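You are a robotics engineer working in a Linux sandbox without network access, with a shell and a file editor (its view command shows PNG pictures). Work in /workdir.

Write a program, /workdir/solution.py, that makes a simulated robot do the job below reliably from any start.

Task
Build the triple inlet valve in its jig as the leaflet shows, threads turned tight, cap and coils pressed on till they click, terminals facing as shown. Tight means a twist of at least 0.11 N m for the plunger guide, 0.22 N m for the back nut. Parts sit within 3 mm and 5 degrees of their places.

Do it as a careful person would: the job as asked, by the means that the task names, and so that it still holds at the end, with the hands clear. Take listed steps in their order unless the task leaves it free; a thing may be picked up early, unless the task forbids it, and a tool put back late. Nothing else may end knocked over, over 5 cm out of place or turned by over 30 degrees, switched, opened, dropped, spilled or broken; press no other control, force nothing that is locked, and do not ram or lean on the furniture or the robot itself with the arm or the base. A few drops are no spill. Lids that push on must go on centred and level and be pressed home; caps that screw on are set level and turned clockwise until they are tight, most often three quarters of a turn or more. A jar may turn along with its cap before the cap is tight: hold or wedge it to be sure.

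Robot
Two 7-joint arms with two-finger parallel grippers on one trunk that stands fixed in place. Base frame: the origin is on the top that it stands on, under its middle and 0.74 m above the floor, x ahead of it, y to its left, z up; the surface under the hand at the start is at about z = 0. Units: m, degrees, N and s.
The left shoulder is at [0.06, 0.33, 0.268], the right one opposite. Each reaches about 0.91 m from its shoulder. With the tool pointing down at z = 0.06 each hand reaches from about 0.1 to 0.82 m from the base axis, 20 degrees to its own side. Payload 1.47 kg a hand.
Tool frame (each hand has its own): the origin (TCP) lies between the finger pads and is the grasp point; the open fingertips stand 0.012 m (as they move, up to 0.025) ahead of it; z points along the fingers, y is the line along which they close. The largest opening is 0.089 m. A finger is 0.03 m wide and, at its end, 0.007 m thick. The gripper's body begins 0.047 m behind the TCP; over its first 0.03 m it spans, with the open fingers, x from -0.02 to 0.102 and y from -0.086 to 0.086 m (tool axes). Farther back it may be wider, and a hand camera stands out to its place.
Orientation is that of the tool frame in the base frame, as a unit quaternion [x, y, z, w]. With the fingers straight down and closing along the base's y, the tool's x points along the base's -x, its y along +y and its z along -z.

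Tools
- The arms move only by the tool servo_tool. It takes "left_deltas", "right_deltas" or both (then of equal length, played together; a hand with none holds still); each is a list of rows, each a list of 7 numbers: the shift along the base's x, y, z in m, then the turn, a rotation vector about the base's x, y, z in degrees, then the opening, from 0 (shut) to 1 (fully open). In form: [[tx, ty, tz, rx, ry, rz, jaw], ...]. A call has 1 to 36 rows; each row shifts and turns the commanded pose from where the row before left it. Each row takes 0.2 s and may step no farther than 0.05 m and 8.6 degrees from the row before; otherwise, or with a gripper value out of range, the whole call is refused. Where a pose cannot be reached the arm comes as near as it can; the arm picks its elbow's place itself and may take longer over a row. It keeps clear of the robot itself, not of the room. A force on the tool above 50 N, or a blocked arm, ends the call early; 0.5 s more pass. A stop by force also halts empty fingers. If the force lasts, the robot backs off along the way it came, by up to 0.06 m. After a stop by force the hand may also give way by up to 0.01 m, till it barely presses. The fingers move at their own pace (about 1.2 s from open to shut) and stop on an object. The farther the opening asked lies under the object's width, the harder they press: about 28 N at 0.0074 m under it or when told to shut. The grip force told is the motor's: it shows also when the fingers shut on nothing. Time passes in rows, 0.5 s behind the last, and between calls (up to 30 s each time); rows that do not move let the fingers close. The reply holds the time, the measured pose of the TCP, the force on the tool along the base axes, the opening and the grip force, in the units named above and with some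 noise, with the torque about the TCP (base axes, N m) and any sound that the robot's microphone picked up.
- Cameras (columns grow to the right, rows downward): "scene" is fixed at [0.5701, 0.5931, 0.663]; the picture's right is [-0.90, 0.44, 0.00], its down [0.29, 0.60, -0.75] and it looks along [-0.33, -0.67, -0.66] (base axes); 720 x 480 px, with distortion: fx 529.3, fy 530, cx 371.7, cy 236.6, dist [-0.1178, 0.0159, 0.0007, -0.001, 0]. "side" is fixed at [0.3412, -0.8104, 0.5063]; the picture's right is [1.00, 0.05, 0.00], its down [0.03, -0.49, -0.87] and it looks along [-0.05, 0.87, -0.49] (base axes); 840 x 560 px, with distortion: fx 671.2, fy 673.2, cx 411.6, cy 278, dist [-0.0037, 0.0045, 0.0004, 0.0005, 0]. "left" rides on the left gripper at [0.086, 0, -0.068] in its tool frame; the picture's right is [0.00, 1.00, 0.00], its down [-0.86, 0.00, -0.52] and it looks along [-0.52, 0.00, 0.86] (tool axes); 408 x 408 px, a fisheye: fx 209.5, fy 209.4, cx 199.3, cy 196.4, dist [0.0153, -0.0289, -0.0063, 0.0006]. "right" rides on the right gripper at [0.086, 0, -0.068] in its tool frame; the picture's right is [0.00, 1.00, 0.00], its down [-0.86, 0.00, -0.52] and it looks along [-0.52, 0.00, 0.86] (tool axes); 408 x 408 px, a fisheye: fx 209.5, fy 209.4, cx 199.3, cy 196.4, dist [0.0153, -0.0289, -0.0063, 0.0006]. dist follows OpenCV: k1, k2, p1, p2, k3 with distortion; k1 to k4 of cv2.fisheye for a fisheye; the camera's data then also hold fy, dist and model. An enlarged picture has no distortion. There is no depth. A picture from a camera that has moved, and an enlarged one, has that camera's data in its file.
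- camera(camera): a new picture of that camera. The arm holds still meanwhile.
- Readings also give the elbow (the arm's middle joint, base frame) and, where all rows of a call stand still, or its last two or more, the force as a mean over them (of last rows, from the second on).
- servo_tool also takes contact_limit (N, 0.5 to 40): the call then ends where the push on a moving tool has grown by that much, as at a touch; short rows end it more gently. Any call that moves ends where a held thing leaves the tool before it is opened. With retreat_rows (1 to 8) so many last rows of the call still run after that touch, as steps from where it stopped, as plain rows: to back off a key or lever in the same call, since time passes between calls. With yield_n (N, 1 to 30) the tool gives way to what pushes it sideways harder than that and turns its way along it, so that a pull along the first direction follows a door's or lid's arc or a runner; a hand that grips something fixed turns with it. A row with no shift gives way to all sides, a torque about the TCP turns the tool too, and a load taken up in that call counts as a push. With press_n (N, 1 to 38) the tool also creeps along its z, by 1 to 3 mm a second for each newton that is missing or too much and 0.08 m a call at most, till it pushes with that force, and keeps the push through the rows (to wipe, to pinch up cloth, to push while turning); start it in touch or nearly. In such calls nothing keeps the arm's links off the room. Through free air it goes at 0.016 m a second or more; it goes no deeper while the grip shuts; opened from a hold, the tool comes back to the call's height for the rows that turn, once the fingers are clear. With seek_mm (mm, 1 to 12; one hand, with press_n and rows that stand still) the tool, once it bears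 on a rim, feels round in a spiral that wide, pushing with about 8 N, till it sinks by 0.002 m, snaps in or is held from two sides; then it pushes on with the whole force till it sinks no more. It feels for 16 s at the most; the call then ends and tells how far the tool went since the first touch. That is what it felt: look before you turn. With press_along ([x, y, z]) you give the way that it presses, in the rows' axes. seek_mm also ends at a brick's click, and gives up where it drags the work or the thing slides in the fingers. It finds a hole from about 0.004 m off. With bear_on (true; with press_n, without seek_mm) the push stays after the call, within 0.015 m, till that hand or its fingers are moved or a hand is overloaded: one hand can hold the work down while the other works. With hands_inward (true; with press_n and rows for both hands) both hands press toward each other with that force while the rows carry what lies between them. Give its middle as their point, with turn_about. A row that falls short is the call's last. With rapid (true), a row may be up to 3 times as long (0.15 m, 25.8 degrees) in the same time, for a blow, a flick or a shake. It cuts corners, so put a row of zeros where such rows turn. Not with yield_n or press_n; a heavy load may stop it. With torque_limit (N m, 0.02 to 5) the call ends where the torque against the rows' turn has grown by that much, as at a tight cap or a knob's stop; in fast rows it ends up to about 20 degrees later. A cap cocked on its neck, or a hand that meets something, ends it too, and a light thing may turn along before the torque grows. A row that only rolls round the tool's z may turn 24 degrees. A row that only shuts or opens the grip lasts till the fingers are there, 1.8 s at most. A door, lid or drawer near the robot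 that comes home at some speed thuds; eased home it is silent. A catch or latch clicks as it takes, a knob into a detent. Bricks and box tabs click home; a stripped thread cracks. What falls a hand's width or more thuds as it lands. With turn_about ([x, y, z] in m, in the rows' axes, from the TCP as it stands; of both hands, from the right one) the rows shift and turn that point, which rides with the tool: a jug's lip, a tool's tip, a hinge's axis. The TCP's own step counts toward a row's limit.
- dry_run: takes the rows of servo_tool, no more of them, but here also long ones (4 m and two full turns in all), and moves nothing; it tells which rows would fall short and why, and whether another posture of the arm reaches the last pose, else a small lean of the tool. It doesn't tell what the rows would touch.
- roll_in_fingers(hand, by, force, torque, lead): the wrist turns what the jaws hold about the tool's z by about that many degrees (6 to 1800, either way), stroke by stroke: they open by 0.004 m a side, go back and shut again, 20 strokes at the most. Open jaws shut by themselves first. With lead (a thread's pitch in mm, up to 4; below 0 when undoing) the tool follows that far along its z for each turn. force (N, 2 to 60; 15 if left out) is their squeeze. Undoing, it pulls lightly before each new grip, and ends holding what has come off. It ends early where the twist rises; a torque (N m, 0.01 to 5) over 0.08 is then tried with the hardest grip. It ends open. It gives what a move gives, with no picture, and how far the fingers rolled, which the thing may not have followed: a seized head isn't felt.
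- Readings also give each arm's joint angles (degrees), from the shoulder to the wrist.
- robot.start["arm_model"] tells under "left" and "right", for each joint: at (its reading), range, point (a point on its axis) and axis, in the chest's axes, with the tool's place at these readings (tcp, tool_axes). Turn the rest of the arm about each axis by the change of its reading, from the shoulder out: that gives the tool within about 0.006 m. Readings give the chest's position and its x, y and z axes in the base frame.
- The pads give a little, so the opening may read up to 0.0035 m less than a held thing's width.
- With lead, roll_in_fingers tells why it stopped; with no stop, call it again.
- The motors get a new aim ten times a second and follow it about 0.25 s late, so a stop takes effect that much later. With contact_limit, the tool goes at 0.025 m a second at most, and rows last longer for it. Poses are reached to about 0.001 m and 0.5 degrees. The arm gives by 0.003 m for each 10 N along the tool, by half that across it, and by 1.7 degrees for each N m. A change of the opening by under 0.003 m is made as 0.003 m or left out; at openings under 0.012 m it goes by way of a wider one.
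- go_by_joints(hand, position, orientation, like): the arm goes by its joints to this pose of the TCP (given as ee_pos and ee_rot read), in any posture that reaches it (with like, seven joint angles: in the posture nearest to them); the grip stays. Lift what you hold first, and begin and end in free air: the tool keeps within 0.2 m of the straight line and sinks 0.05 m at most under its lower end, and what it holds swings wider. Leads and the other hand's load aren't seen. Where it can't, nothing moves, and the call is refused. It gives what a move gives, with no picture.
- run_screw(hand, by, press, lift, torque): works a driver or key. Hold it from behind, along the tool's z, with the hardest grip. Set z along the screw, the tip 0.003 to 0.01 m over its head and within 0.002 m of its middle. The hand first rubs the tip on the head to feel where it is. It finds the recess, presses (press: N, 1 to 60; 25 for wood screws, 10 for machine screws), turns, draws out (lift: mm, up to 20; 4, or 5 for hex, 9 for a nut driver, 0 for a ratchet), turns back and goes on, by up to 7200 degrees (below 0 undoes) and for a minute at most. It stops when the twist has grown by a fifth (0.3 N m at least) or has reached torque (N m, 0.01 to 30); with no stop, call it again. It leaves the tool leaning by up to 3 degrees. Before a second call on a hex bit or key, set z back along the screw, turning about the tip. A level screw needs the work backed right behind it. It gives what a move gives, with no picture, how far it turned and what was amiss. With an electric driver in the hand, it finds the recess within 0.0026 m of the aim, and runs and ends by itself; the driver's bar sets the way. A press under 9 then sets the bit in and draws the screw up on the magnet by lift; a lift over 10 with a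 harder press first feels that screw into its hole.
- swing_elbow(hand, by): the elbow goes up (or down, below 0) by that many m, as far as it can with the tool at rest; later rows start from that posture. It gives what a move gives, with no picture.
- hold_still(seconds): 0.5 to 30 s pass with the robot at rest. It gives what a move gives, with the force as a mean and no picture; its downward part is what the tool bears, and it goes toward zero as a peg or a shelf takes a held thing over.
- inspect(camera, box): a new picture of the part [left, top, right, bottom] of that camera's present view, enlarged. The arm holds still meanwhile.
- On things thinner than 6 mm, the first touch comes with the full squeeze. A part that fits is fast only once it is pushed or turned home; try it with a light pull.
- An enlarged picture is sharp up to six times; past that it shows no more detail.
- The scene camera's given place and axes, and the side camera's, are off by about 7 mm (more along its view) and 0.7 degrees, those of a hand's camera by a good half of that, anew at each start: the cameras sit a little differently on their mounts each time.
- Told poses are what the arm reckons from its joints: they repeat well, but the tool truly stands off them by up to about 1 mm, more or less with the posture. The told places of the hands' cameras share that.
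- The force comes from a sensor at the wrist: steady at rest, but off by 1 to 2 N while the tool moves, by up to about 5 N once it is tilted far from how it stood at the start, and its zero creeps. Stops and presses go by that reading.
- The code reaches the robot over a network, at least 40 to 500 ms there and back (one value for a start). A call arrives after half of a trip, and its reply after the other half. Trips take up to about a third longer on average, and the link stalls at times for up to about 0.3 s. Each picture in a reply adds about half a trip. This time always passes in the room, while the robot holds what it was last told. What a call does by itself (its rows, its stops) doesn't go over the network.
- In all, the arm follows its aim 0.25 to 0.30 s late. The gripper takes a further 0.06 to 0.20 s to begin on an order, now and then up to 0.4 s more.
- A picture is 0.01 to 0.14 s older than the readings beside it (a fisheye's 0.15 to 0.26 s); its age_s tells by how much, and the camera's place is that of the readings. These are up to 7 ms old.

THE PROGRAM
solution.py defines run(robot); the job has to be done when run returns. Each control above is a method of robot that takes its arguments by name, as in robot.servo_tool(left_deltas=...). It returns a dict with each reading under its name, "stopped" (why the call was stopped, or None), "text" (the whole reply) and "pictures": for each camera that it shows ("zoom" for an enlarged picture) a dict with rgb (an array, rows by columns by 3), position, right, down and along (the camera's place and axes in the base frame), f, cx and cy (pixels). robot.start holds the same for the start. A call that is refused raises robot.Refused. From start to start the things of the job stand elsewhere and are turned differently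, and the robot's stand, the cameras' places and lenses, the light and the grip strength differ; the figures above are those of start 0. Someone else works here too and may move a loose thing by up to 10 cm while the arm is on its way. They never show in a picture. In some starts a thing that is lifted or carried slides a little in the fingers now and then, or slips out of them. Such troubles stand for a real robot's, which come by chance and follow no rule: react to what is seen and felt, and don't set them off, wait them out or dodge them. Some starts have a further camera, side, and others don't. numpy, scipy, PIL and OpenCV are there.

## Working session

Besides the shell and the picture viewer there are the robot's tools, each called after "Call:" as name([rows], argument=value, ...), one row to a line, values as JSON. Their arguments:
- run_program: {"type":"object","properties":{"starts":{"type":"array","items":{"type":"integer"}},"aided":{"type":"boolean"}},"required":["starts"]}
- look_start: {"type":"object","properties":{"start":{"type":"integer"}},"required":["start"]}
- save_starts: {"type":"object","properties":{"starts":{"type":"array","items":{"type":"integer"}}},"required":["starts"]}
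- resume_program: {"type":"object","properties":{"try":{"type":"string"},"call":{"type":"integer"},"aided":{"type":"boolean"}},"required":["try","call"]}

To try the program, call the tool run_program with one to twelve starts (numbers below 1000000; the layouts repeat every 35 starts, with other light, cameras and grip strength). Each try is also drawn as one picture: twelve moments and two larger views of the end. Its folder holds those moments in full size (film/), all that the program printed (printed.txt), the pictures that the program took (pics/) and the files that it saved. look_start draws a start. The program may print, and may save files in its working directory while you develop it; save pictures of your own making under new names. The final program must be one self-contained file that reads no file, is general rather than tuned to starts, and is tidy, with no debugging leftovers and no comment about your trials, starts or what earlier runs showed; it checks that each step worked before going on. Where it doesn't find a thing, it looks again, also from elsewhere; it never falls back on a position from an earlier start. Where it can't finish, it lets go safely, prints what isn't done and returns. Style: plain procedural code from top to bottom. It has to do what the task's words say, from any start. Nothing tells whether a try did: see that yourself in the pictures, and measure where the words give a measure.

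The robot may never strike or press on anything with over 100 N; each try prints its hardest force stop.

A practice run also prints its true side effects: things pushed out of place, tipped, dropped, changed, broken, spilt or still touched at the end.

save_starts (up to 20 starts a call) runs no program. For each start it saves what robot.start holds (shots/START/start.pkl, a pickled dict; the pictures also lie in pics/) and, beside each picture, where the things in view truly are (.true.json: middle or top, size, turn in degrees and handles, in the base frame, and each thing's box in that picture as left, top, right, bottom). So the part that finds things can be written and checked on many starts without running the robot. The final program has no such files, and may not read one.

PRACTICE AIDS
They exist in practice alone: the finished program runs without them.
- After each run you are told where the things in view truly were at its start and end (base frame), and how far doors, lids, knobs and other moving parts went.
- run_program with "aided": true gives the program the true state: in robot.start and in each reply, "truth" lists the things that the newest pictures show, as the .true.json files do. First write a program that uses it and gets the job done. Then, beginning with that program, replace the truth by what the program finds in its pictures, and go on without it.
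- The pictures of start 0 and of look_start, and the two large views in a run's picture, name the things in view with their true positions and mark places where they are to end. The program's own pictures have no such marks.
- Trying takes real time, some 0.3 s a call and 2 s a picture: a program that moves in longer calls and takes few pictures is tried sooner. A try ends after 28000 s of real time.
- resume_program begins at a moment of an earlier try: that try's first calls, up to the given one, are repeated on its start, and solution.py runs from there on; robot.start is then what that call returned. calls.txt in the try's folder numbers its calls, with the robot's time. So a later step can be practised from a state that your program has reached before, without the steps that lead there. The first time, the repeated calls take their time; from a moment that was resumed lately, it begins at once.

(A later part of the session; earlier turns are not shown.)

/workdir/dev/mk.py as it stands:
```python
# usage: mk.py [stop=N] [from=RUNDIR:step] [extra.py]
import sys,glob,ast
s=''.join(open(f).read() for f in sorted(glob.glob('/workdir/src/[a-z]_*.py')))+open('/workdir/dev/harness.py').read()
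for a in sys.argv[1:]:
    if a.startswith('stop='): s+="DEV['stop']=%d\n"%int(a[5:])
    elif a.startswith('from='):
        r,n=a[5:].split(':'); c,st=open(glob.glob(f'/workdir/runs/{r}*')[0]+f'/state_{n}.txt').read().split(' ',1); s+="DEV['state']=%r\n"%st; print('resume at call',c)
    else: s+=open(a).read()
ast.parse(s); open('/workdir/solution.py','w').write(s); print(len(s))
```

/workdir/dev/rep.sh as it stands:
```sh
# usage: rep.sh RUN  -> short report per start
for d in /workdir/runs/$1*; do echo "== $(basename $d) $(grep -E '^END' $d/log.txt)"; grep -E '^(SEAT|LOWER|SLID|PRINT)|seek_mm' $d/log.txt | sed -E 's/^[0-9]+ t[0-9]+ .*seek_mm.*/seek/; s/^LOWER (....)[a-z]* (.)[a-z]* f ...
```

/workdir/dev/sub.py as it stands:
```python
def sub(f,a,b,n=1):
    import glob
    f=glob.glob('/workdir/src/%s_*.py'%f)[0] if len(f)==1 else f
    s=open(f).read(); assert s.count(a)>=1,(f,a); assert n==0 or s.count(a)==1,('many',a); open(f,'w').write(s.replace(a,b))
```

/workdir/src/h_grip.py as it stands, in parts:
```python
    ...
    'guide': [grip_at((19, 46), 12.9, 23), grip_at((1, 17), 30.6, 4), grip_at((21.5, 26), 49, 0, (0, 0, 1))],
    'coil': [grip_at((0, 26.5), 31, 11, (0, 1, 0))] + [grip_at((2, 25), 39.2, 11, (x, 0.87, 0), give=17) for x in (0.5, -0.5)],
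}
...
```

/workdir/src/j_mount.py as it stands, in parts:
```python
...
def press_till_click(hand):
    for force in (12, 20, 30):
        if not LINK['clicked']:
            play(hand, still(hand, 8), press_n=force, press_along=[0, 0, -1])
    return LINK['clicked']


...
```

```bash
cd /workdir; sed -n '/=== step 15/,/=== step 17/p' runs/025_start0/log.txt | grep -v -E "every row|locate" | cut -c1-170 | head -90
```

```text
=== step 15 ('coil', (0, -50.0)) call 765 cpu 4
PLAN coil [ 424. -207.   13.] up 1.00 right w 31 [ 20. 383.  36. -79.  -0.] gap 249 -> up 1.00 cpu 0.0
768 t1499 servo r 2  [354.2 -0.4 143.7] F -0 0 0.6 w56.4 g0 j -0 48 -6  
769 t1504 servo r 21  [420.9 -201.1 91.2] F -0 0 0.6 w56.4 g0 j 1 38 78  
   fit 770 coil share 0.73 moved [0.45 0.65 0.  ] [ 0.  -0.   0.1] [ 420.5 -201.9    0. ]
771 t1506 servo r 2  [420.9 -201.1 91.2] F -1 0 0.6 w45.2 g0 j 1 38 78  
772 t1508 servo r 3  [420.1 -201.5 60.8] F -0 0 0.9 w45.2 g0 j -0 31 80  
773 t1510 servo r 6 conta=5 [420.5 -201.6 35.5] F -0 0 0.8 w45.2 g0 j -3 27 82  
774 t1512 servo r 2  [420.6 -201.6 35.7] F -1 0 0.7 w30.8 g27 j -3 27 82  
   fit 775 coil share 0.58 moved [0.25 0.59 0.  ] [ 0.  -0.  -0.1] [ 420.3 -202.3    0. ]
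776 t1514 servo r 4  [420.1 -201.3 90.3] F -0 0 -0.3 w30.8 g28 j 0 37 79  
778 t1522 servo r 35  [353.9 -101.6 158.7] F -0 0 0.0 w30.8 g27 j 1 50 -143  
   fit 779 coil share 0.66 moved [-0.87 -0.08  0.44] [ 0.  -1.2 -0. ] [ 354.8 -100.9  122.7]
   fit 780 coil share 0.68 moved [-1.33 -0.09  0.87] [ 0.  -1.4 -0. ] [ 355.3 -101.   122.3]
SLID coil [-1.3 -0.1  0.9] [ 0.  -1.4 -0. ]
781 t1524 servo r 4  [353.4 -101.2 159.3] F -0 0 -0.1 w30.8 g27 j 2 52 -143  
   fit 782 body share 0.50 moved [-1.8   0.91 -0.06] [ 0.  -0.  -0.1] [355.6 -49.7   7.5]
783 t1526 servo r 3  [355.0 -100.6 136.3] F -0 0 0.2 w30.8 g28 j 2 48 -144  
784 t1528 servo r 3  [355.0 -100.2 127.6] F -0 -0 0.1 w30.8 g27 j 2 46 -144  
785 t1531 servo r 13 conta=4 [355.7 -99.9 97.5] F -1 -0 1.3 w30.8 g27 j 2 40 -144 stopped in row 13 (right hand): TOUCH 
LOWER coil right foot 53.5
786 t1533 servo r 8 press=12 [355.9 -99.5 97.1] F -6 -4 12.7 w30.8 g27 j 2 40 -143  
787 t1536 servo r 8 press=20 [355.9 -99.4 97.0] F -9 -6 19.7 w30.8 g27 j 2 40 -143  
788 t1538 servo r 8 press=30 [355.7 -99.6 95.9] F -12 -8 27.5 w30.8 g28 j 2 40 -143 heard: snap HEARD 'snap'
789 t1541 servo r 2  [355.7 -99.8 96.1] F -0 0 0.5 w37.2 g0 j 2 39 -143  
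790 t1542 servo r 4  [355.7 -100.2 139.0] F -0 0 0.7 w37.2 g0 j 2 48 -143  
791 t1544 servo r 3  [355.2 -99.9 149.4] F -0 0 0.6 w37.2 g0 j 1 49 -143  
792 t1545 servo r 2  [355.2 -99.9 149.4] F -0 -0 0.5 w69.9 g0 j 1 49 -143  
   fit 793 body share 0.55 moved [ 0.1  -0.16  0.  ] [-0.  0.  0.] [355.5 -49.9   7.5]
   fit 794 coil share 0.74 moved [0.33 0.15 0.02] [-0.   0.   0.6] [355.1 -99.8  59.5]
   fit 794 coil share 0.74 moved [0.32 0.15 3.  ] [-0.   0.   0.6] [355.1 -99.8  59.5]
   fit 794 coil share 0.74 moved [0.32 0.14 5.96] [-0.   0.   0.6] [355.1 -99.8  59.6]
   fit 794 coil share 0.37 moved [-0.38  0.11  3.66] [-0.   0.   0.7] [355.8 -99.9  65.9]
SEAT coil right rise 0.0 score 0.63
=== step 16 ('coil', (0, 0.0)) call 794 cpu 5
PLAN coil [118.  54.  13.] up 1.00 right w 39.2 [ 82. 450.  34.   8. -15.] gap 188 -> up 1.00 cpu 0.1
797 t1549 servo r 2  [355.2 -99.9 149.4] F -0 0 0.6 w64.0 g0 j 1 49 -143  
798 t1554 servo r 24  [120.5 54.2 88.5] F -0 0 0.5 w64.0 g0 j -8 57 -2  
   fit 799 coil share 0.65 moved [ 0.06  1.42 -0.01] [-0.3  0.  -1.1] [120.4  48.3   0. ]
800 t1557 servo r 2  [120.5 54.2 88.5] F -1 -0 0.3 w52.8 g0 j -8 57 -2  
801 t1558 servo r 2  [120.7 54.0 58.8] F -0 0 0.5 w52.8 g0 j -11 53 -1  
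802 t1560 servo r 6 conta=5 [120.4 54.4 33.9] F -1 -0 0.9 w52.8 g0 j -14 49 2  
803 t1562 servo r 2  [120.2 54.5 34.2] F -1 0 1.1 w41.6 g28 j -14 49 1  
   fit 804 coil share 0.63 moved [-0.12  0.31  0.03] [ 0.1 -0.   0.4] [120.8  48.2   0. ]
805 t1564 servo r 4  [120.4 54.6 88.7] F -0 0 0.0 w41.6 g28 j -9 57 -3  
807 t1568 servo r 15  [225.9 -13.7 88.7] F -0 0 0.3 w41.6 g29 j 7 53 20  
   fit 808 coil share 0.62 moved [-0.37  0.08  0.25] [ 0.  -0.1  0. ] [220.4 -17.7  54.4]
809 t1570 servo r 3  [225.8 -13.8 48.4] F -0 -0 0.2 w41.6 g27 j 5 46 22  
810 t1572 servo r 6 conta=3 [226.1 -13.8 34.3] F -0 -0 1.3 w41.6 g28 j 4 44 22 stopped in row 6 (right hand): TOUCH 
811 t1573 servo r 2  [226.1 -13.8 34.3] F -0 -0 0.8 w45.6 g0 j 4 44 22  
812 t1574 servo r 4  [225.8 -13.8 89.6] F -0 -0 0.6 w45.6 g0 j 6 53 21  
PLAN coil [224. -12.  13.] up 1.00 right w 31 [ 63. 351.  36.   0.  -0.] gap 256 -> up 1.00 cpu 0.0
815 t1576 servo r 2  [225.7 -13.8 89.3] F -1 0 0.5 w56.4 g0 j 6 54 21  
816 t1579 servo r 9  [221.2 -17.5 91.2] F -0 0 0.4 w56.4 g0 j 5 37 -4  
   fit 817 coil share 0.73 moved [ 0.49 -0.09 -0.  ] [-0.  -0.  -0.4] [221.2 -17.4   0. ]
818 t1581 servo r 2  [221.2 -17.5 91.2] F -0 0 0.1 w45.6 g0 j 5 37 -4  
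819 t1582 servo r 3  [220.9 -17.3 60.2] F -0 0 0.6 w45.6 g0 j 3 30 -3  
820 t1584 servo r 6 conta=5 [221.3 -17.1 35.5] F -0 0 0.6 w45.6 g0 j -1 25 -0  
821 t1587 servo r 2  [221.2 -17.1 35.6] F -1 -0 0.5 w30.8 g28 j -1 25 -0  
   fit 822 coil share 0.57 moved [-0.02  0.12 -0.  ] [-0.   0.   0.7] [221.1 -17.4   0. ]
823 t1589 servo r 4  [220.8 -18.1 90.3] F -0 0 -0.2 w30.8 g28 j 6 37 -5  
825 t1594 servo r 20  [355.8 -49.8 158.8] F -0 0 -0.3 w30.8 g27 j 0 50 -138  
   fit 826 coil share 0.64 moved [-0.76  0.13  0.46] [-0.  -1.3  0. ] [357.1 -49.5 122.9]
   fit 827 coil share 0.65 moved [-1.21  0.16  0.9 ] [-0.  -1.4  0. ] [357.6 -49.4 122.5]
SLID coil [-1.2  0.2  0.9] [-0.  -1.4  0. ]
828 t1596 servo r 4  [354.8 -50.1 159.6] F -0 0 0.1 w30.8 g27 j 1 52 -138  
   fit 829 body share 0.57 moved [0.31 0.17 0.01] [ 0.  -0.  -0.1] [355.2 -49.8   7.5]
830 t1598 servo r 3  [354.4 -50.6 137.0] F -0 -0 0.3 w30.8 g28 j 1 48 -138  
831 t1599 servo r 3  [353.8 -49.4 127.4] F -0 0 -0.1 w30.8 g28 j 1 46 -139  
832 t1603 servo r 13 conta=4 [354.3 -49.8 97.1] F -1 0 1.1 w30.8 g27 j 2 40 -139 stopped in row 13 (right hand): TOUCH 
LOWER coil right foot 53.2
833 t1605 servo r 8 press=12 [354.9 -49.5 97.0] F -4 -2 11.2 w30.8 g28 j 1 40 -138  
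834 t1607 servo r 8 press=20 [354.9 -49.5 96.9] F -8 -6 20.1 w30.8 g28 j 1 40 -138  
835 t1610 servo r 8 press=30 [354.8 -49.7 95.8] F -12 -11 30.6 w30.8 g28 j 1 40 -138 heard: snap HEARD 'snap'
836 t1612 servo r 2  [354.6 -49.7 95.9] F -0 0 0.6 w37.2 g0 j 1 40 -138  
837 t1614 servo r 4  [354.1 -50.3 137.4] F -0 0 0.7 w37.2 g0 j 2 47 -138  
838 t1615 servo r 3  [355.7 -49.3 150.1] F -0 0 0.3 w37.2 g0 j 0 49 -138  
839 t1617 servo r 2  [355.7 -49.3 150.0] F -0 0 0.3 w69.9 g0 j 0 49 -138  
   fit 840 body share 0.57 moved [-0.1   0.09 -0.  ] [-0.   0.   0.1] [355.3 -49.6   7.5]
   fit 841 coil share 0.73 moved [0.3  0.08 0.12] [ 0.  -0.  -0.4] [355.  -49.5  59.4]
   fit 841 coil share 0.73 moved [0.3  0.09 3.1 ] [ 0.  -0.  -0.4] [355.  -49.5  59.4]
   fit 841 coil share 0.73 moved [0.32 0.1  6.05] [ 0.  -0.  -0.4] [355.  -49.5  59.5]
   fit 841 coil share 0.38 moved [-0.23  0.09  3.04] [ 0.  -0.  -0.5] [355.5 -49.5  66.5]
SEAT coil right rise -0.1 score 0.59
=== step 17 ('coil', (0, 50.0)) call 841 cpu 7
```

View /workdir/runs/025_start0/film.png

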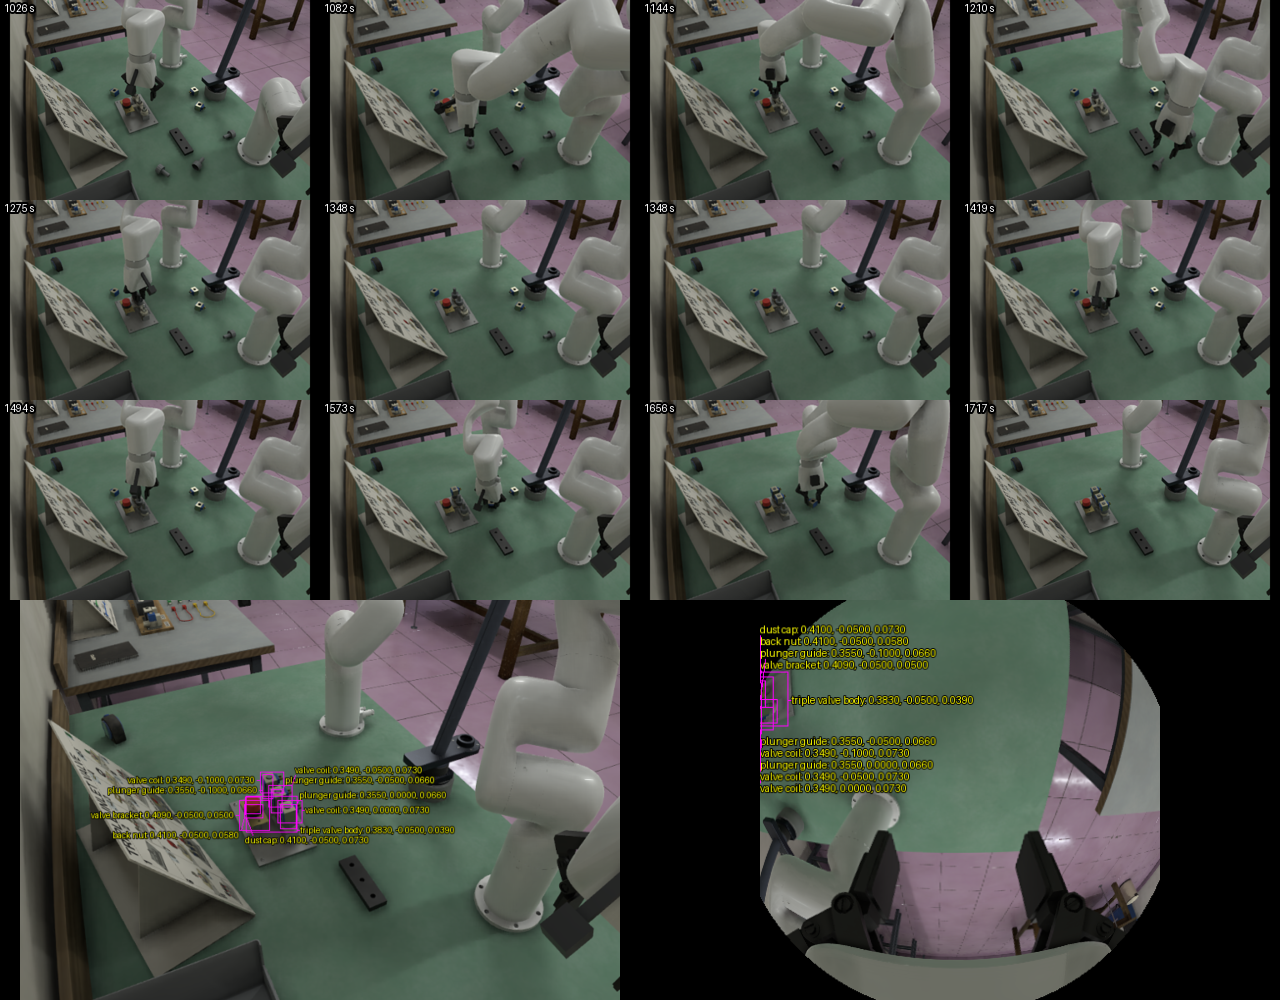

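```bash
cd /workdir; python3 - <<'E'
exec(open('/workdir/dev/sub.py').read())
sub('h',"39.2, 11, (x, 0.87, 0), give=17)","41.5, 11, (x, 0.87, 0), give=19)")
sub('j',"(12, 20, 30)","(14, 24, 31, 37)")
E
python3 dev/mk.py
```

```text
81904
```

Call:
run_program(starts=[17,9,12,33,11], aided=true)

```text
start 17: the program ran to its end; ended at 1069 s after 770 calls; force stops 0; side effects: none; picture: runs/026_start17/film.png
truly, at the start (base frame, m): triple valve body middle [0.46, 0.068, 0.031], turned -116.0 degrees; valve diaphragm middle [0.266, 0.124, 0.007], turned 5.0 degrees; valve plunger middle [0.395, 0.285, 0.015], turned 105.0 degrees; valve diaphragm middle [0.35, 0.338, 0.007], turned 81.0 degrees; valve plunger middle [0.493, 0.183, 0.015], turned -52.0 degrees; valve diaphragm middle [0.545, 0.134, 0.007], turned 70.0 degrees; valve plunger middle [0.328, -0.142, 0.015], turned 168.0 degrees; valve bracket middle [-0.016, 0.117, 0.005], turned -5.0 degrees; flow limiter middle [0.225, -0.205, 0.006], turned -154.0 degrees; basket filter middle [0.285, -0.271, 0.012], turned -141.0 degrees; plunger guide middle [0.609, 0.21, 0.015], turned 31.0 degrees; valve coil middle [0.157, -0.349, 0.013], turned 135.0 degrees; plunger guide middle [0.103, 0.179, 0.015], turned 141.0 degrees; valve coil middle [0.023, -0.101, 0.013], turned -144.0 degrees; plunger guide middle [0.436, 0.351, 0.015], turned 59.0 degrees; valve coil middle [-0.087, -0.14, 0.013], turned -10.0 degrees
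truly, at the end (base frame, m): triple valve body middle [0.306, -0.023, 0.039], turned -135.0 degrees; valve diaphragm middle [0.266, 0.124, 0.007], turned 5.0 degrees; valve plunger middle [0.395, 0.285, 0.015], turned 105.0 degrees; valve diaphragm middle [0.35, 0.338, 0.007], turned 81.0 degrees; valve plunger middle [0.493, 0.183, 0.015], turned -52.0 degrees; valve diaphragm middle [0.545, 0.134, 0.007], turned 70.0 degrees; valve plunger middle [0.328, -0.142, 0.015], turned 168.0 degrees; valve bracket middle [0.326, -0.043, 0.05], turned 45.0 degrees; flow limiter middle [0.325, -0.043, 0.05], turned -152.0 degrees; basket filter middle [0.326, -0.042, 0.067], turned -138.0 degrees; plunger guide middle [0.609, 0.21, 0.015], turned 31.0 degrees; valve coil middle [0.157, -0.349, 0.013], turned 135.0 degrees; plunger guide middle [0.103, 0.179, 0.015], turned 141.0 degrees; valve coil middle [0.023, -0.101, 0.013], turned -144.0 degrees; plunger guide middle [0.436, 0.351, 0.015], turned 59.0 degrees; valve coil middle [0.157, 0.042, 0.013], turned 15.0 degrees
Not done: cap, diaphragm, diaphragm, diaphragm, plunger, plunger, plunger, guide, guide, guide, coil, coil, coil.

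start 9: the program ran to its end; ended at 1512 s after 886 calls; force stops 0; side effects: none; picture: runs/026_start9/film.png
truly, at the start (base frame, m): triple valve body middle [0.14, -0.02, 0.031], turned 76.0 degrees; valve diaphragm middle [0.336, 0.255, 0.007], turned -109.0 degrees; valve plunger middle [0.206, 0.448, 0.015], turned -173.0 degrees; valve diaphragm middle [0.18, 0.164, 0.007], turned 27.0 degrees; valve plunger middle [0.419, 0.046, 0.021], turned 113.0 degrees; valve diaphragm middle [0.45, 0.328, 0.007], turned -120.0 degrees; valve plunger middle [0.066, 0.244, 0.015], turned 29.0 degrees; valve bracket middle [0.243, -0.236, 0.005], turned 99.0 degrees; flow limiter middle [0.351, -0.12, 0.006], turned 137.0 degrees; basket filter middle [0.265, 0.198, 0.012], turned 178.0 degrees; plunger guide middle [0.428, 0.457, 0.015], turned -54.0 degrees; valve coil middle [0.527, -0.161, 0.013], turned 141.0 degrees; plunger guide middle [0.129, 0.104, 0.015], turned -45.0 degrees; valve coil middle [0.211, -0.134, 0.013], turned -82.0 degrees; plunger guide middle [0.186, 0.236, 0.015], turned -62.0 degrees; valve coil middle [0.256, 0.097, 0.013], turned -11.0 degrees
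truly, at the end (base frame, m): triple valve body middle [0.382, 0.1, 0.039], turned -90.0 degrees; valve diaphragm middle [0.355, 0.05, 0.051], turned -141.0 degrees; valve plunger middle [0.356, 0.151, 0.065], turned 111.0 degrees; valve diaphragm middle [0.355, 0.1, 0.051], turned 11.0 degrees; valve plunger middle [0.355, 0.05, 0.065], turned 143.0 degrees; valve diaphragm middle [0.356, 0.151, 0.051], turned 177.0 degrees; valve plunger middle [0.355, 0.1, 0.065], turned 150.0 degrees; valve bracket middle [0.411, 0.099, 0.05], turned 90.0 degrees; flow limiter middle [0.41, 0.101, 0.05], turned 161.0 degrees; basket filter middle [0.41, 0.1, 0.067], turned 153.0 degrees; plunger guide middle [0.355, 0.15, 0.066], turned -5.0 degrees; valve coil middle [0.349, 0.15, 0.073], turned -90.0 degrees; plunger guide middle [0.355, 0.1, 0.066], turned 9.0 degrees; valve coil middle [0.349, 0.1, 0.073], turned -90.0 degrees; plunger guide middle [0.355, 0.05, 0.066], turned 89.0 degrees; valve coil middle [0.348, 0.051, 0.073], turned -90.0 degrees
The valve is built.

start 12: the program ran to its end; ended at 785 s after 464 calls; force stops 0; side effects: wv diaphragm2 is still touched; picture: runs/026_start12/film.png
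truly, at the start (base frame, m): triple valve body middle [0.222, -0.247, 0.031], turned 59.0 degrees; valve diaphragm middle [0.372, 0.026, 0.007], turned -35.0 degrees; valve plunger middle [0.187, -0.105, 0.015], turned -135.0 degrees; valve diaphragm middle [0.366, 0.109, 0.007], turned -95.0 degrees; valve diaphragm middle [0.073, -0.21, 0.007], turned -161.0 degrees; valve plunger middle [0.299, -0.106, 0.004], turned 92.0 degrees; valve bracket middle [0.446, -0.344, 0.005], turned -137.0 degrees; flow limiter middle [0.201, -0.534, 0.006], turned 111.0 degrees; basket filter middle [0.258, -0.359, 0.012], turned 117.0 degrees; plunger guide middle [0.224, 0.218, 0.015], turned -78.0 degrees; valve coil middle [0.153, -0.546, 0.013], turned 8.0 degrees; plunger guide middle [0.131, -0.031, 0.015], turned -6.0 degrees; valve coil middle [0.356, -0.46, 0.013], turned -151.0 degrees; plunger guide middle [0.266, -0.039, 0.015], turned 9.0 degrees; valve coil middle [0.206, -0.38, 0.013], turned -79.0 degrees; back nut middle [0.478, -0.251, 0.005], turned 92.0 degrees
truly, at the end (base frame, m): triple valve body middle [0.383, -0.15, 0.039], turned -90.0 degrees; valve diaphragm middle [0.356, -0.2, 0.051], turned -45.0 degrees; valve plunger middle [0.187, -0.105, 0.015], turned -135.0 degrees; valve diaphragm middle [0.356, -0.151, 0.051], turned -123.0 degrees; valve plunger middle [0.134, 0.158, 0.015], turned 171.0 degrees; valve diaphragm middle [0.073, -0.211, 0.077], turned -162.0 degrees; valve plunger middle [0.299, -0.106, 0.004], turned 92.0 degrees; valve bracket middle [0.41, -0.151, 0.05], turned -89.0 degrees; flow limiter middle [0.41, -0.15, 0.05], turned -118.0 degrees; basket filter middle [0.41, -0.15, 0.067], turned 166.0 degrees; plunger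 guide middle [0.224, 0.218, 0.015], turned -78.0 degrees; valve coil middle [0.128, -0.5, 0.013], turned 11.0 degrees; plunger guide middle [0.131, -0.031, 0.015], turned -6.0 degrees; valve coil middle [0.356, -0.46, 0.013], turned -151.0 degrees; plunger guide middle [0.266, -0.039, 0.015], turned 9.0 degrees; valve coil middle [0.206, -0.38, 0.013], turned -79.0 degrees
Not done: diaphragm, plunger, plunger, plunger, guide, guide, guide, coil, coil, coil.

start 33: the program ran to its end; ended at 821 s after 508 calls; force stops 0; side effects: wv diaphragm0 is still touched; picture: runs/026_start33/film.png
truly, at the start (base frame, m): triple valve body middle [0.001, 0.511, 0.031], turned 74.0 degrees; valve diaphragm middle [0.172, 0.292, 0.007], turned 50.0 degrees; valve plunger middle [0.399, 0.451, 0.015], turned 79.0 degrees; valve diaphragm middle [0.145, 0.194, 0.007], turned 5.0 degrees; valve plunger middle [0.115, 0.508, 0.015], turned -176.0 degrees; valve diaphragm middle [0.317, 0.176, 0.007], turned 144.0 degrees; valve plunger middle [0.373, 0.661, 0.015], turned 124.0 degrees; valve bracket middle [0.326, -0.094, 0.005], turned -97.0 degrees; flow limiter middle [0.253, 0.04, 0.006], turned -175.0 degrees; basket filter middle [0.06, 0.246, 0.012], turned -15.0 degrees; plunger guide middle [0.331, 0.516, 0.015], turned -112.0 degrees; valve coil middle [0.141, -0.086, 0.013], turned 86.0 degrees; plunger guide middle [0.112, 0.642, 0.015], turned 174.0 degrees; valve coil middle [0.223, 0.297, 0.013], turned -157.0 degrees; plunger guide middle [0.388, 0.61, 0.015], turned -70.0 degrees; valve coil middle [0.366, 0.004, 0.013], turned 116.0 degrees
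truly, at the end (base frame, m): triple valve body middle [0.333, 0.3, 0.039], turned -90.0 degrees; valve diaphragm middle [0.172, 0.292, 0.172], turned 51.0 degrees; valve plunger middle [0.399, 0.451, 0.015], turned 79.0 degrees; valve diaphragm middle [0.145, 0.194, 0.007], turned 5.0 degrees; valve plunger middle [0.115, 0.508, 0.015], turned -176.0 degrees; valve diaphragm middle [0.306, 0.249, 0.051], turned 159.0 degrees; valve plunger middle [0.373, 0.661, 0.015], turned 124.0 degrees; valve bracket middle [0.36, 0.3, 0.05], turned -90.0 degrees; flow limiter middle [0.36, 0.3, 0.05], turned -115.0 degrees; basket filter middle [0.36, 0.3, 0.067], turned 137.0 degrees; plunger guide middle [0.331, 0.516, 0.015], turned -112.0 degrees; valve coil middle [0.141, -0.086, 0.013], turned 86.0 degrees; plunger guide middle [0.112, 0.642, 0.015], turned 174.0 degrees; valve coil middle [0.223, 0.297, 0.013], turned -157.0 degrees; plunger guide middle [0.388, 0.61, 0.015], turned -70.0 degrees; valve coil middle [0.366, 0.004, 0.013], turned 116.0 degrees
Not done: diaphragm, diaphragm, plunger, plunger, plunger, guide, guide, guide, coil, coil, coil.

start 11: the program ran to its end; ended at 2142 s after 1044 calls; force stops 0; side effects: none; picture: runs/026_start11/film.png
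truly, at the start (base frame, m): triple valve body middle [0.173, 0.083, 0.031], turned -179.0 degrees; valve diaphragm middle [0.413, 0.158, 0.007], turned -40.0 degrees; valve plunger middle [0.164, 0.311, 0.015], turned 135.0 degrees; valve diaphragm middle [0.104, -0.149, 0.007], turned -7.0 degrees; valve plunger middle [0.226, -0.031, 0.015], turned -96.0 degrees; valve diaphragm middle [0.144, 0.217, 0.007], turned -144.0 degrees; valve plunger middle [0.09, -0.028, 0.015], turned -63.0 degrees; valve bracket middle [0.364, -0.159, 0.005], turned 89.0 degrees; flow limiter middle [0.371, -0.247, 0.006], turned -71.0 degrees; basket filter middle [0.197, -0.099, 0.012], turned -54.0 degrees; plunger guide middle [0.178, 0.41, 0.015], turned 134.0 degrees; valve coil middle [0.197, -0.174, 0.013], turned -145.0 degrees; plunger guide middle [0.501, 0.261, 0.015], turned -171.0 degrees; valve coil middle [0.117, -0.246, 0.013], turned -17.0 degrees; plunger guide middle [0.231, 0.325, 0.015], turned -67.0 degrees; valve coil middle [0.289, -0.179, 0.013], turned -43.0 degrees
truly, at the end (base frame, m): triple valve body middle [0.332, 0.0, 0.039], turned -90.0 degrees; valve diaphragm middle [0.304, -0.05, 0.051], turned -37.0 degrees; valve plunger middle [0.304, 0.049, 0.065], turned 162.0 degrees; valve diaphragm middle [0.304, 0.05, 0.051], turned 38.0 degrees; valve plunger middle [0.304, -0.05, 0.065], turned -108.0 degrees; valve diaphragm middle [0.305, 0.0, 0.051], turned 118.0 degrees; valve plunger middle [0.305, 0.0, 0.065], turned 60.0 degrees; valve bracket middle [0.359, 0.001, 0.05], turned 90.0 degrees; flow limiter middle [0.359, 0.0, 0.05], turned -39.0 degrees; basket filter middle [0.359, 0.0, 0.067], turned -18.0 degrees; plunger guide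 middle [0.178, 0.41, 0.015], turned 134.0 degrees; valve coil middle [0.197, -0.174, 0.013], turned -145.0 degrees; plunger guide middle [0.304, -0.05, 0.07], turned 72.0 degrees; valve coil middle [0.117, -0.246, 0.013], turned -17.0 degrees; plunger guide middle [0.177, 0.032, 0.024], turned 41.0 degrees; valve coil middle [0.289, -0.179, 0.013], turned -43.0 degrees
Not done: guide, guide, guide, coil, coil, coil.
```

```bash
cd /workdir; sh dev/rep.sh 026 2200
```

```text
== 026_start11 END t2141 cpu 116 mem 592
PRINT c197 survey 90 pics  missing [] body r 8.3 (0.5 .71) brac r 37.5 (0.0 .77) LOWER nut right foot 51.2 (-0.5 .76) limi r 57.2 (-0.3 .68) filt l 55.5 (0.5 .79) LOWER cap right foot 57.6 (0.3 .90) diap l 36.2 (0.7 .80) PRINT c408 Setback with the diaphragm: the diaphragm is not where it was seen. PRINT c413 Setback with the diaphragm: the left hand did not arrive: it fell short. diap r 36.7 (-0.1 .79) PRINT c582 survey 90 pics ['diaphragm'] missing [] diap l 36.4 (0.4 .77) plun r 42.3 (-0.2 .52) plun r 41.7 (1.1 .58) plun r 42.3 (-1.0 .64) guid l 38.6 PRINT c768 Setback with the guide: row 1 steps farther than a row can; nothing moved. PRINT c791 survey 10 pics ['guide'] missing [] PRINT c805 Setback with the guide: the guide is not where it was seen. PRINT c826 survey 10 pics ['guide'] missing [] PRINT c853 Setback with the guide: the guide is not where it was seen. PRINT c875 survey 10 pics ['guide'] missing ['guide'] PRINT c914 Setback with the guide: the guide did not go into its place. PRINT c943 Setback with the guide: the guide did not go into its place. PRINT c972 Setback with the guide: the guide did not go into its place. PRINT c1001 Setback with the guide: the guide did not go into its place. PRINT c1033 Setback with the guide: the guide did not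 go into its place. PRINT c1044 Not done: guide, guide, guide, coil, coil, coil. 

== 026_start12 END t785 cpu 95 mem 656
PRINT c199 survey 95 pics  missing [] body l 8.0 (0.3 .70) SLID bracket [ 1.4  0.1 -0.9] [-0.  -0.2 -0. ] brac r 38.1 (1.2 .72) LOWER nut right foot 51.4 (-0.3 .64) limi r 57.3 (-0.4 .66) filt r 55.4 (-0.1 .78) LOWER cap right foot 56.1 (0.4 .90) diap r 36.2 (0.3 .77) diap r 34.9 (0.4 .76) PRINT c444 Setback with the diaphragm: there is no place to put the diaphragm down. PRINT c446 Setback with the diaphragm: there is no place to put the diaphragm down. PRINT c448 Setback with the diaphragm: there is no place to put the diaphragm down. PRINT c450 Setback with the diaphragm: there is no place to put the diaphragm down. PRINT c452 Setback with the diaphragm: there is no place to put the diaphragm down. PRINT c454 Setback with the diaphragm: there is no place to put the diaphragm down. PRINT c456 Setback with the diaphragm: there is no place to put the diaphragm down. PRINT c458 Setback with the diaphragm: there is no place to put the diaphragm down. PRINT c460 Setback in clearing the hands: there is no place to put the diaphragm down. PRINT c462 Setback in clearing the hands: there is no place to put the diaphragm down. PRINT c464 Setback in clearing the hands: there is no place to put the diaphragm down. PRINT c464 Not done: diaphragm, plunger, plunger, plunger, guide, guide, guide, coil, coil, coil. 

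== 026_start17 END t1069 cpu 109 mem 643
PRINT c136 Setback with the body: the right hand cannot look at the jig. PRINT c231 Setback with the body: the right hand cannot look at the jig. PRINT c453 survey 100 pics  missing [] body l 8.2 (0.2 .60) PRINT c498 Setback with the bracket: no hand can get at the bracket. PRINT c520 Setback with the bracket: no hand can get at the bracket. PRINT c567 Setback with the bracket: the left hand did not arrive: it fell short. brac l 37.3 (0.5 .78) LOWER nut left foot 51.3 (-0.4 .68) limi l 59.5 (0.6 .53) PRINT c685 Setback with the filter: the fingers did not close on the filter. PRINT c706 survey 10 pics ['filter'] missing [] filt r 55.1 (-0.6 .80) SLID coil [-1.8 -0.2  1.5] [-0.  -2.1 -0. ] PRINT c751 Setback with the cap: no hand can get at the cap. PRINT c754 Setback with the cap: no hand can get at the cap. PRINT c757 Setback with the cap: no hand can get at the cap. PRINT c759 Setback with the cap: no hand can get at the cap. PRINT c761 Setback with the cap: no hand can get at the cap. PRINT c763 Setback with the cap: no hand can get at the cap. PRINT c765 Setback with the cap: no hand can get at the cap. PRINT c767 Setback with the cap: no hand can get at the cap. PRINT c770 Not done: cap, diaphragm, diaphragm, diaphragm, plunger, plunger, plunger, guide, guide, guide, coil, coil, coil. 

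== 026_start33 END t821 cpu 75 mem 610
PRINT c180 survey 85 pics  missing [] PRINT c212 Setback with the body: the body did not come up. PRINT c234 survey 10 pics ['body'] missing [] body l 8.0 (-0.0 .61) brac l 36.9 (0.6 .78) LOWER nut left foot 51.2 (-0.8 .69) limi l 57.0 (0.3 .63) filt l 55.0 (0.2 .76) LOWER cap left foot 56.1 (-0.2 .89) diap l 36.2 (-0.2 .77) PRINT c496 Setback with the diaphragm: there is no place to put the diaphragm down. PRINT c498 Setback with the diaphragm: there is no place to put the diaphragm down. PRINT c500 Setback with the diaphragm: there is no place to put the diaphragm down. PRINT c501 Setback with the diaphragm: there is no place to put the diaphragm down. PRINT c502 Setback with the diaphragm: there is no place to put the diaphragm down. PRINT c503 Setback with the diaphragm: there is no place to put the diaphragm down. PRINT c504 Setback with the diaphragm: there is no place to put the diaphragm down. PRINT c505 Setback with the diaphragm: there is no place to put the diaphragm down. PRINT c506 Setback in clearing the hands: there is no place to put the diaphragm down. PRINT c507 Setback in clearing the hands: there is no place to put the diaphragm down. PRINT c508 Setback in clearing the hands: there is no place to put the diaphragm down. PRINT c508 Not done: diaphragm, diaphragm, plunger, plunger, plunger, guide, guide, guide, coil, coil, coil. 

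== 026_start9 END t1512 cpu 71 mem 590
PRINT c207 survey 100 pics  missing [] body l 7.8 (0.3 .69) brac l 36.7 (0.4 .79) LOWER nut left foot 50.8 (-0.4 .77) limi l 57.9 (-0.0 .72) filt l 55.1 (-0.4 .81) LOWER cap right foot 55.6 (-0.5 .89) diap l 36.8 (-0.8 .77) diap r 36.0 (-0.3 .78) diap l 35.6 (0.2 .76) plun l 42.0 (-1.2 .66) plun l 41.1 (-0.3 .59) plun l 40.9 (-1.2 .64) guid l 39.6 (0.8 .72) guid l 37.6 (0.5 .69) guid l 37.1 (0.3 .70) coil l 52.9 (0.2 .61) coil l 52.9 (-0.3 .76) coil r 53.3 (-0.6 .62) PRINT c886 The valve is built. 
```

```bash
cd /workdir; show(){ awk -v a=$2 -v b=$3 '{n=$1+0; if($1 ~ /^[0-9]+$/) c=n} c>=a && c<=b' runs/$1/log.txt | grep -v -E "locate|   fit" | cut -c1-${4:-200}; }; declare -f show > dev/show.sh; show 026_start12 430 446; echo; show 026_start33 470 498 | tail -28
```

```text
430 dry_run left left hand would fall short: row 28, 29 (row 28: the arm would meet the other arm; short by 0.027 m and 4.0 degrees; another posture of the arm reaches the last pose)
431 dry_run left left hand would fall short: row 28, 29 (row 28: the arm would meet the other arm; short by 0.027 m and 3.0 degrees; another posture of the arm reaches the last pose)
432 dry_run left left hand would fall short: row 28, 29 (row 28: the arm would meet the other arm; short by 0.018 m and 2.0 degrees; another posture of the arm reaches the last pose)
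433 dry_run left every row is in reach
434 dry_run left every row is in reach
PLAN diaphragm [  74. -210.    7.] up 1.00 left w 13 [-97. 429.  30.  37.  30.] gap 32 -> up 1.00 cpu 0.2
435 t741 servo l 2  [323.0 426.3 331.4] F 0 1 0.4 w55.2 g0 j -28 96 13  
436 t749 servo l 36  [237.0 -125.8 138.8] F 0 1 0.0 w55.2 g0 j -28 18 46  
437 t752 servo l 13  [67.3 -200.0 84.3] F 0 0 0.5 w55.2 g0 j -44 8 74  
439 t754 servo l 2  [67.4 -200.0 84.3] F 0 0 0.4 w27.3 g0 j -44 8 74  
440 t756 servo l 2  [67.2 -199.4 54.8] F -0 0 0.5 w27.3 g0 j -46 3 78  
441 t758 servo l 6 conta=5 [66.8 -199.2 29.3] F 0 0 0.2 w27.3 g0 j -46 -2 81  
442 t759 servo l 2  [67.1 -199.0 29.4] F -0 1 0.7 w10.5 g4 j -46 -2 81  
444 t761 servo l 4  [67.0 -198.4 84.0] F 0 0 0.2 w10.5 g5 j -43 7 73  
PRINT c444 Setback with the diaphragm: there is no place to put the diaphragm down.
445 t763 servo l 2  [67.1 -198.8 84.0] F 0 1 0.2 w10.5 g5 j -43 7 73  
446 t764 servo l 6  [66.9 -198.9 99.9] F 0 1 0.5 w10.5 g5 j -42 10 71 left hand out of reach, approached as far as the arm can: row 3 (row 3: the arm would meet the other arm; short by 0.009 m and 0.0
PRINT c446 Setback with the diaphragm: there is no place to put the diaphragm down.

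474 t774 servo l 3  [306.3 249.1 85.6] F -0 -1 0.3 w11.2 g3 j 6 39 -1  
475 t776 servo l 5 conta=3 [306.1 249.3 76.8] F -0 -0 0.5 w11.2 g3 j 6 36 -1  
LOWER diaphragm left foot 36.2
476 t777 servo l 2  [306.1 249.3 76.8] F -0 -0 0.4 w18.9 g0 j 6 36 -1  
477 t779 servo l 4  [306.2 249.6 130.9] F 0 -0 0.3 w18.9 g0 j 5 51 -1  
478 t780 servo l 2  [306.2 249.6 131.0] F 0 -0 0.3 w0.0 g22 j 5 51 -1  
479 t781 servo l 2  [306.0 249.9 102.3] F -0 -0 0.2 w0.0 g22 j 5 44 -1  
480 t783 servo l 3  [306.2 250.0 88.6] F -0 -0 0.5 w0.0 g22 j 6 40 -1  
481 t785 servo l 7 conta=3 [306.2 249.9 80.5] F -1 0 3.0 w0.0 g23 j 6 38 -1 stopped in row 7 (left hand): TOUCH 
482 t787 servo l 6  [306.1 250.1 131.4] F -0 -0 0.0 w0.0 g22 j 5 51 -1  
483 t789 servo l 2  [306.1 250.1 131.3] F 0 -0 0.2 w70.4 g0 j 5 51 -1  
SEAT diaphragm left rise -0.2 score 0.77
=== step 7 ('diaphragm', (0, 0.0)) call 485 cpu 71
PLAN diaphragm none of 40 x 24 cpu 0.0
486 dry_run left every row is in reach
487 dry_run left every row is in reach
PLAN diaphragm [172. 292.   6.] up 1.00 left w 13 [-33. 244.  30. -12. -30.] gap 34 -> up 1.00 cpu 0.1
488 t792 servo l 2  [306.1 250.1 131.4] F 0 -0 0.1 w55.2 g0 j 5 51 -1  
489 t796 servo l 13  [181.3 283.1 84.8] F -0 0 0.5 w55.2 g0 j -1 69 -14  
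491 t798 servo l 2  [181.2 283.1 84.8] F -0 -0 0.4 w27.3 g0 j -1 69 -14  
492 t799 servo l 2  [181.0 282.9 55.3] F -0 -0 0.2 w27.3 g0 j -2 60 -13  
493 t800 servo l 6 conta=5 [181.3 283.1 29.7] F -0 -0 0.2 w27.3 g0 j -4 53 -10  
494 t802 servo l 2  [181.3 283.1 29.8] F -0 -0 0.6 w11.2 g2 j -4 53 -10  
496 t804 servo l 4  [181.6 283.0 85.3] F -0 -0 0.0 w11.2 g2 j -1 69 -14  
PRINT c496 Setback with the diaphragm: there is no place to put the diaphragm down.
497 t805 servo l 2  [181.5 283.1 85.0] F -0 -0 -0.2 w11.2 g2 j -1 69 -14  
498 t807 servo l 6  [180.9 283.1 140.0] F -1 0 -0.3 w11.2 g2 j -1 83 -16  
PRINT c498 Setback with the diaphragm: there is no place to put the diaphragm down.
```

```bash
cd /workdir; . dev/show.sh; awk '{if($1 ~ /^[0-9]+$/) c=$1} c>=403 && c<=414' runs/026_start11/log.txt | cut -c1-260 | grep -v "   fit"; show 026_start11 762 770; grep "^survey" runs/026_start11/log.txt | head -1 | cut -c1-900
```

```text
404 dry_run left every row is in reach
405 dry_run left every row is in reach
PLAN diaphragm [ 104. -149.    7.] up 1.00 left w 13 [-85. 481.  33. -20.   0.] gap 91 -> up 1.00 cpu 0.0
406 t838 servo l 2  [305.5 -50.1 130.5] F -1 -1 -0.5 w54.8 g0 j -16 48 9  
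407 t843 servo l 18  [103.5 -149.0 87.7] F -1 -0 -0.3 w54.8 g0 j -37 49 6  
   locate diaphragm 0.00
   locate diaphragm 0.00
   locate diaphragm 0.00
   locate diaphragm 0.00
   locate diaphragm 0.00
PRINT c408 Setback with the diaphragm: the diaphragm is not where it was seen.
409 t845 servo l 2  [103.5 -149.1 87.7] F -1 -0 -0.5 w54.8 g0 j -37 49 6  
410 t847 servo l 6  [104.1 -149.2 113.7] F -2 -0 -0.5 w54.8 g0 j -33 52 4 left hand out of reach, approached as far as the arm can: row 4 (row 4: the arm would meet the other arm; short by 0.009 m and 0.0 degrees) 
411 t848 servo r 2  [258.3 -527.4 331.4] F 0 -0 -0.2 w70.0 g0 j -13 87 -30  
412 t850 servo l 36  [104.2 -149.2 113.6] F -1 -0 -0.5 w54.8 g0 j -33 52 4 left hand out of reach, approached as far as the arm can: row 1 (row 1: the arm would meet the other arm; short by 0.004 m and 0.0 degrees) 
413 t853 servo l 21  [51.3 -20.9 152.4] F -1 -1 -0.6 w54.8 g0 j -31 56 30 left hand out of reach, approached as far as the arm can: row 11 (row 11: the arm would meet the robot's body; short by 0.014 m and 2.0 degrees) 
PRINT c413 Setback with the diaphragm: the left hand did not arrive: it fell short.
414 t854 servo l 2  [51.4 -21.0 152.4] F -1 -0 -0.5 w54.8 g0 j -31 56 29  
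763 t1511 servo l 3  [304.3 -50.7 140.0] F -1 -0 -0.5 w12.9 g22 j -73 94 49  
764 t1512 servo l 3  [305.1 -50.3 130.8] F -1 -0 -0.7 w12.9 g23 j -74 93 50  
765 t1516 servo l 15 conta=4 [305.1 -50.7 94.1] F -1 0 -2.6 w12.9 g23 j -78 90 50 stopped in row 14 (left hand): TOUCH 
LOWER guide left foot 38.6
766 t1518 servo l 2  [304.9 -50.9 95.2] F -1 -0 -0.6 w23.1 g0 j -78 90 50  
767 t1520 servo l 2  [304.8 -51.2 100.6] F -1 -0 -0.4 w23.1 g0 j -77 90 50  
768 servo_tool REFUSED row 1 steps farther than a row can; nothing moved
PRINT c768 Setback with the guide: row 1 steps farther than a row can; nothing moved.
769 t1522 servo l 2  [304.7 -51.2 100.6] F -1 0 -0.5 w23.1 g0 j -77 90 50  
770 t1523 servo l 2  [304.7 -51.2 100.6] F -1 0 -0.6 w29.0 g0 j -77 90 50  
survey 90 [('jig', 0.82, [327.0, -0.0]), ('body', 0.68, [173.0, 84.0]), ('stand', 0.79, [229.0, 220.0]), ('bracket', 0.86, [364.0, -159.0]), ('coil', 0.7, [197.0, -173.0]), ('coil', 0.68, [289.0, -179.0]), ('coil', 0.74, [117.0, -246.0]), ('cap', 0.81, [512.0, -349.0]), ('limiter', 0.75, [371.0, -247.0]), ('nut', 0.83, [274.0, -307.0]), ('guide', 0.68, [230.0, 325.0]), ('guide', 0.68, [179.0, 410.0]), ('guide', 0.66, [500.0, 260.0]), ('filter', 0.81, [196.0, -99.0]), ('diaphragm', 0.79, [413.0, 158.0]), ('diaphragm', 0.78, [104.0, -149.0]), ('diaphragm', 0.77, [144.0, 216.0]), ('plunger', 0.63, [165.0, 310.0]), ('plunger', 0.63, [226.0, -31.0]), ('plunger', 0.62, [93.0, -24.0])]
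```

```bash
cd /workdir; . dev/show.sh; show 026_start17 125 137 230; grep "^survey" runs/026_start17/log.txt | head -1 | cut -c1-900; grep -E "^PLAN" runs/026_start17/log.txt | cut -c1-130 | uniq -c | head -30; show 026_start17 563 568 260
```

```text
129 dry_run right every row is in reach
130 t152 servo r 10  [-149.2 -133.6 328.7] F 0 0 -0.2 w88.9 g0 j 36 102 44  
136 t158 servo r 2  [-149.1 -133.7 328.6] F 0 0 -0.1 w88.9 g0 j 36 102 44  
PRINT c136 Setback with the body: the right hand cannot look at the jig.
137 t160 servo l 2  [323.4 425.8 329.5] F 0 0 -0.1 w88.9 g0 j -27 95 13  
survey 100 [('jig', 0.78, [302.0, -19.0]), ('body', 0.69, [460.0, 67.0]), ('stand', 0.8, [388.0, 205.0]), ('bracket', 0.81, [-17.0, 117.0]), ('coil', 0.68, [23.0, -101.0]), ('coil', 0.69, [157.0, -349.0]), ('coil', 0.7, [-86.0, -140.0]), ('cap', 0.81, [-72.0, -32.0]), ('limiter', 0.73, [225.0, -206.0]), ('nut', 0.83, [43.0, -185.0]), ('guide', 0.68, [436.0, 351.0]), ('guide', 0.67, [103.0, 179.0]), ('guide', 0.7, [610.0, 209.0]), ('filter', 0.74, [284.0, -271.0]), ('diaphragm', 0.75, [350.0, 338.0]), ('diaphragm', 0.76, [266.0, 123.0]), ('diaphragm', 0.8, [545.0, 133.0]), ('plunger', 0.65, [395.0, 284.0]), ('plunger', 0.7, [327.0, -144.0]), ('plunger', 0.62, [492.0, 183.0])]
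      1 PLAN body [460.  67.  31.] up 1.00 left w 29.8 [-33. 506.  53.   7.  -0.] gap 411 -> up 1.00 cpu 0.0
      1 PLAN bracket none of 6 x 2 cpu 0.1
      1 PLAN bracket none of 24 x 108 cpu 1.4
      1 PLAN bracket none of 6 x 2 cpu 0.1
      1 PLAN bracket none of 24 x 108 cpu 1.3
      1 PLAN bracket none of 6 x 2 cpu 0.1
      1 PLAN bracket [-17. 117.   5.] up 1.00 right w 36 [ 107.  474.   29. -112.   15.] gap 96 -> up 1.00 cpu 0.8
      1 PLAN bracket [156.  44.   4.] up 1.00 left w 36 [-71. 302.  27.   6.  -0.] gap 207 -> up 1.00 cpu 0.1
      1 PLAN bracket [156.  44.   4.] up 1.00 left w 36 [-71. 302.  27.  -2.  -0.] gap 207 -> up 1.00 cpu 0.0
      1 PLAN nut [  43. -185.    5.] up 1.00 left w 37.4 [-92. 515.  27.  47.   0.] gap 45 -> up 1.00 cpu 0.1
      1 PLAN limiter [ 225. -206.    6.] up 1.00 left w 18 [-73. 561.  31.  13.   0.] gap 71 -> up 1.00 cpu 0.1
      1 PLAN filter [ 284. -271.   12.] up 1.00 right w 18 [ 15. 232.  33.  30.   0.] gap 134 -> up 1.00 cpu 0.1
      1 PLAN filter [ 285. -270.   12.] up 1.00 right w 18 [ 15. 233.  33.  30.   0.] gap 135 -> up 1.00 cpu 0.0
      1 PLAN coil [ -86. -140.   13.] up 1.00 left w 31 [-107.  486.   36.    8.    0.] gap 138 -> up 1.00 cpu 0.1
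563 t667 servo l 2  [156.5 45.1 27.1] F 0 -0 0.3 w35.9 g22 j 83 75 -49  
565 t669 servo l 4  [156.1 44.5 81.9] F 0 0 -0.6 w35.9 g22 j 71 80 -46  
566 dry_run left every row is in reach
567 t672 servo l 15  [232.9 -8.4 107.3] F 0 0 -0.6 w35.9 g23 j 65 75 -84 left hand out of reach, approached as far as the arm can: row 7 (row 7: the arm would meet the robot's body; short by 0.009 m and 3.0 degrees) 
PRINT c567 Setback with the bracket: the left hand did not arrive: it fell short.
568 t673 servo l 2  [233.0 -8.3 107.5] F 0 -0 -0.7 w35.9 g23 j 65 75 -84  
```

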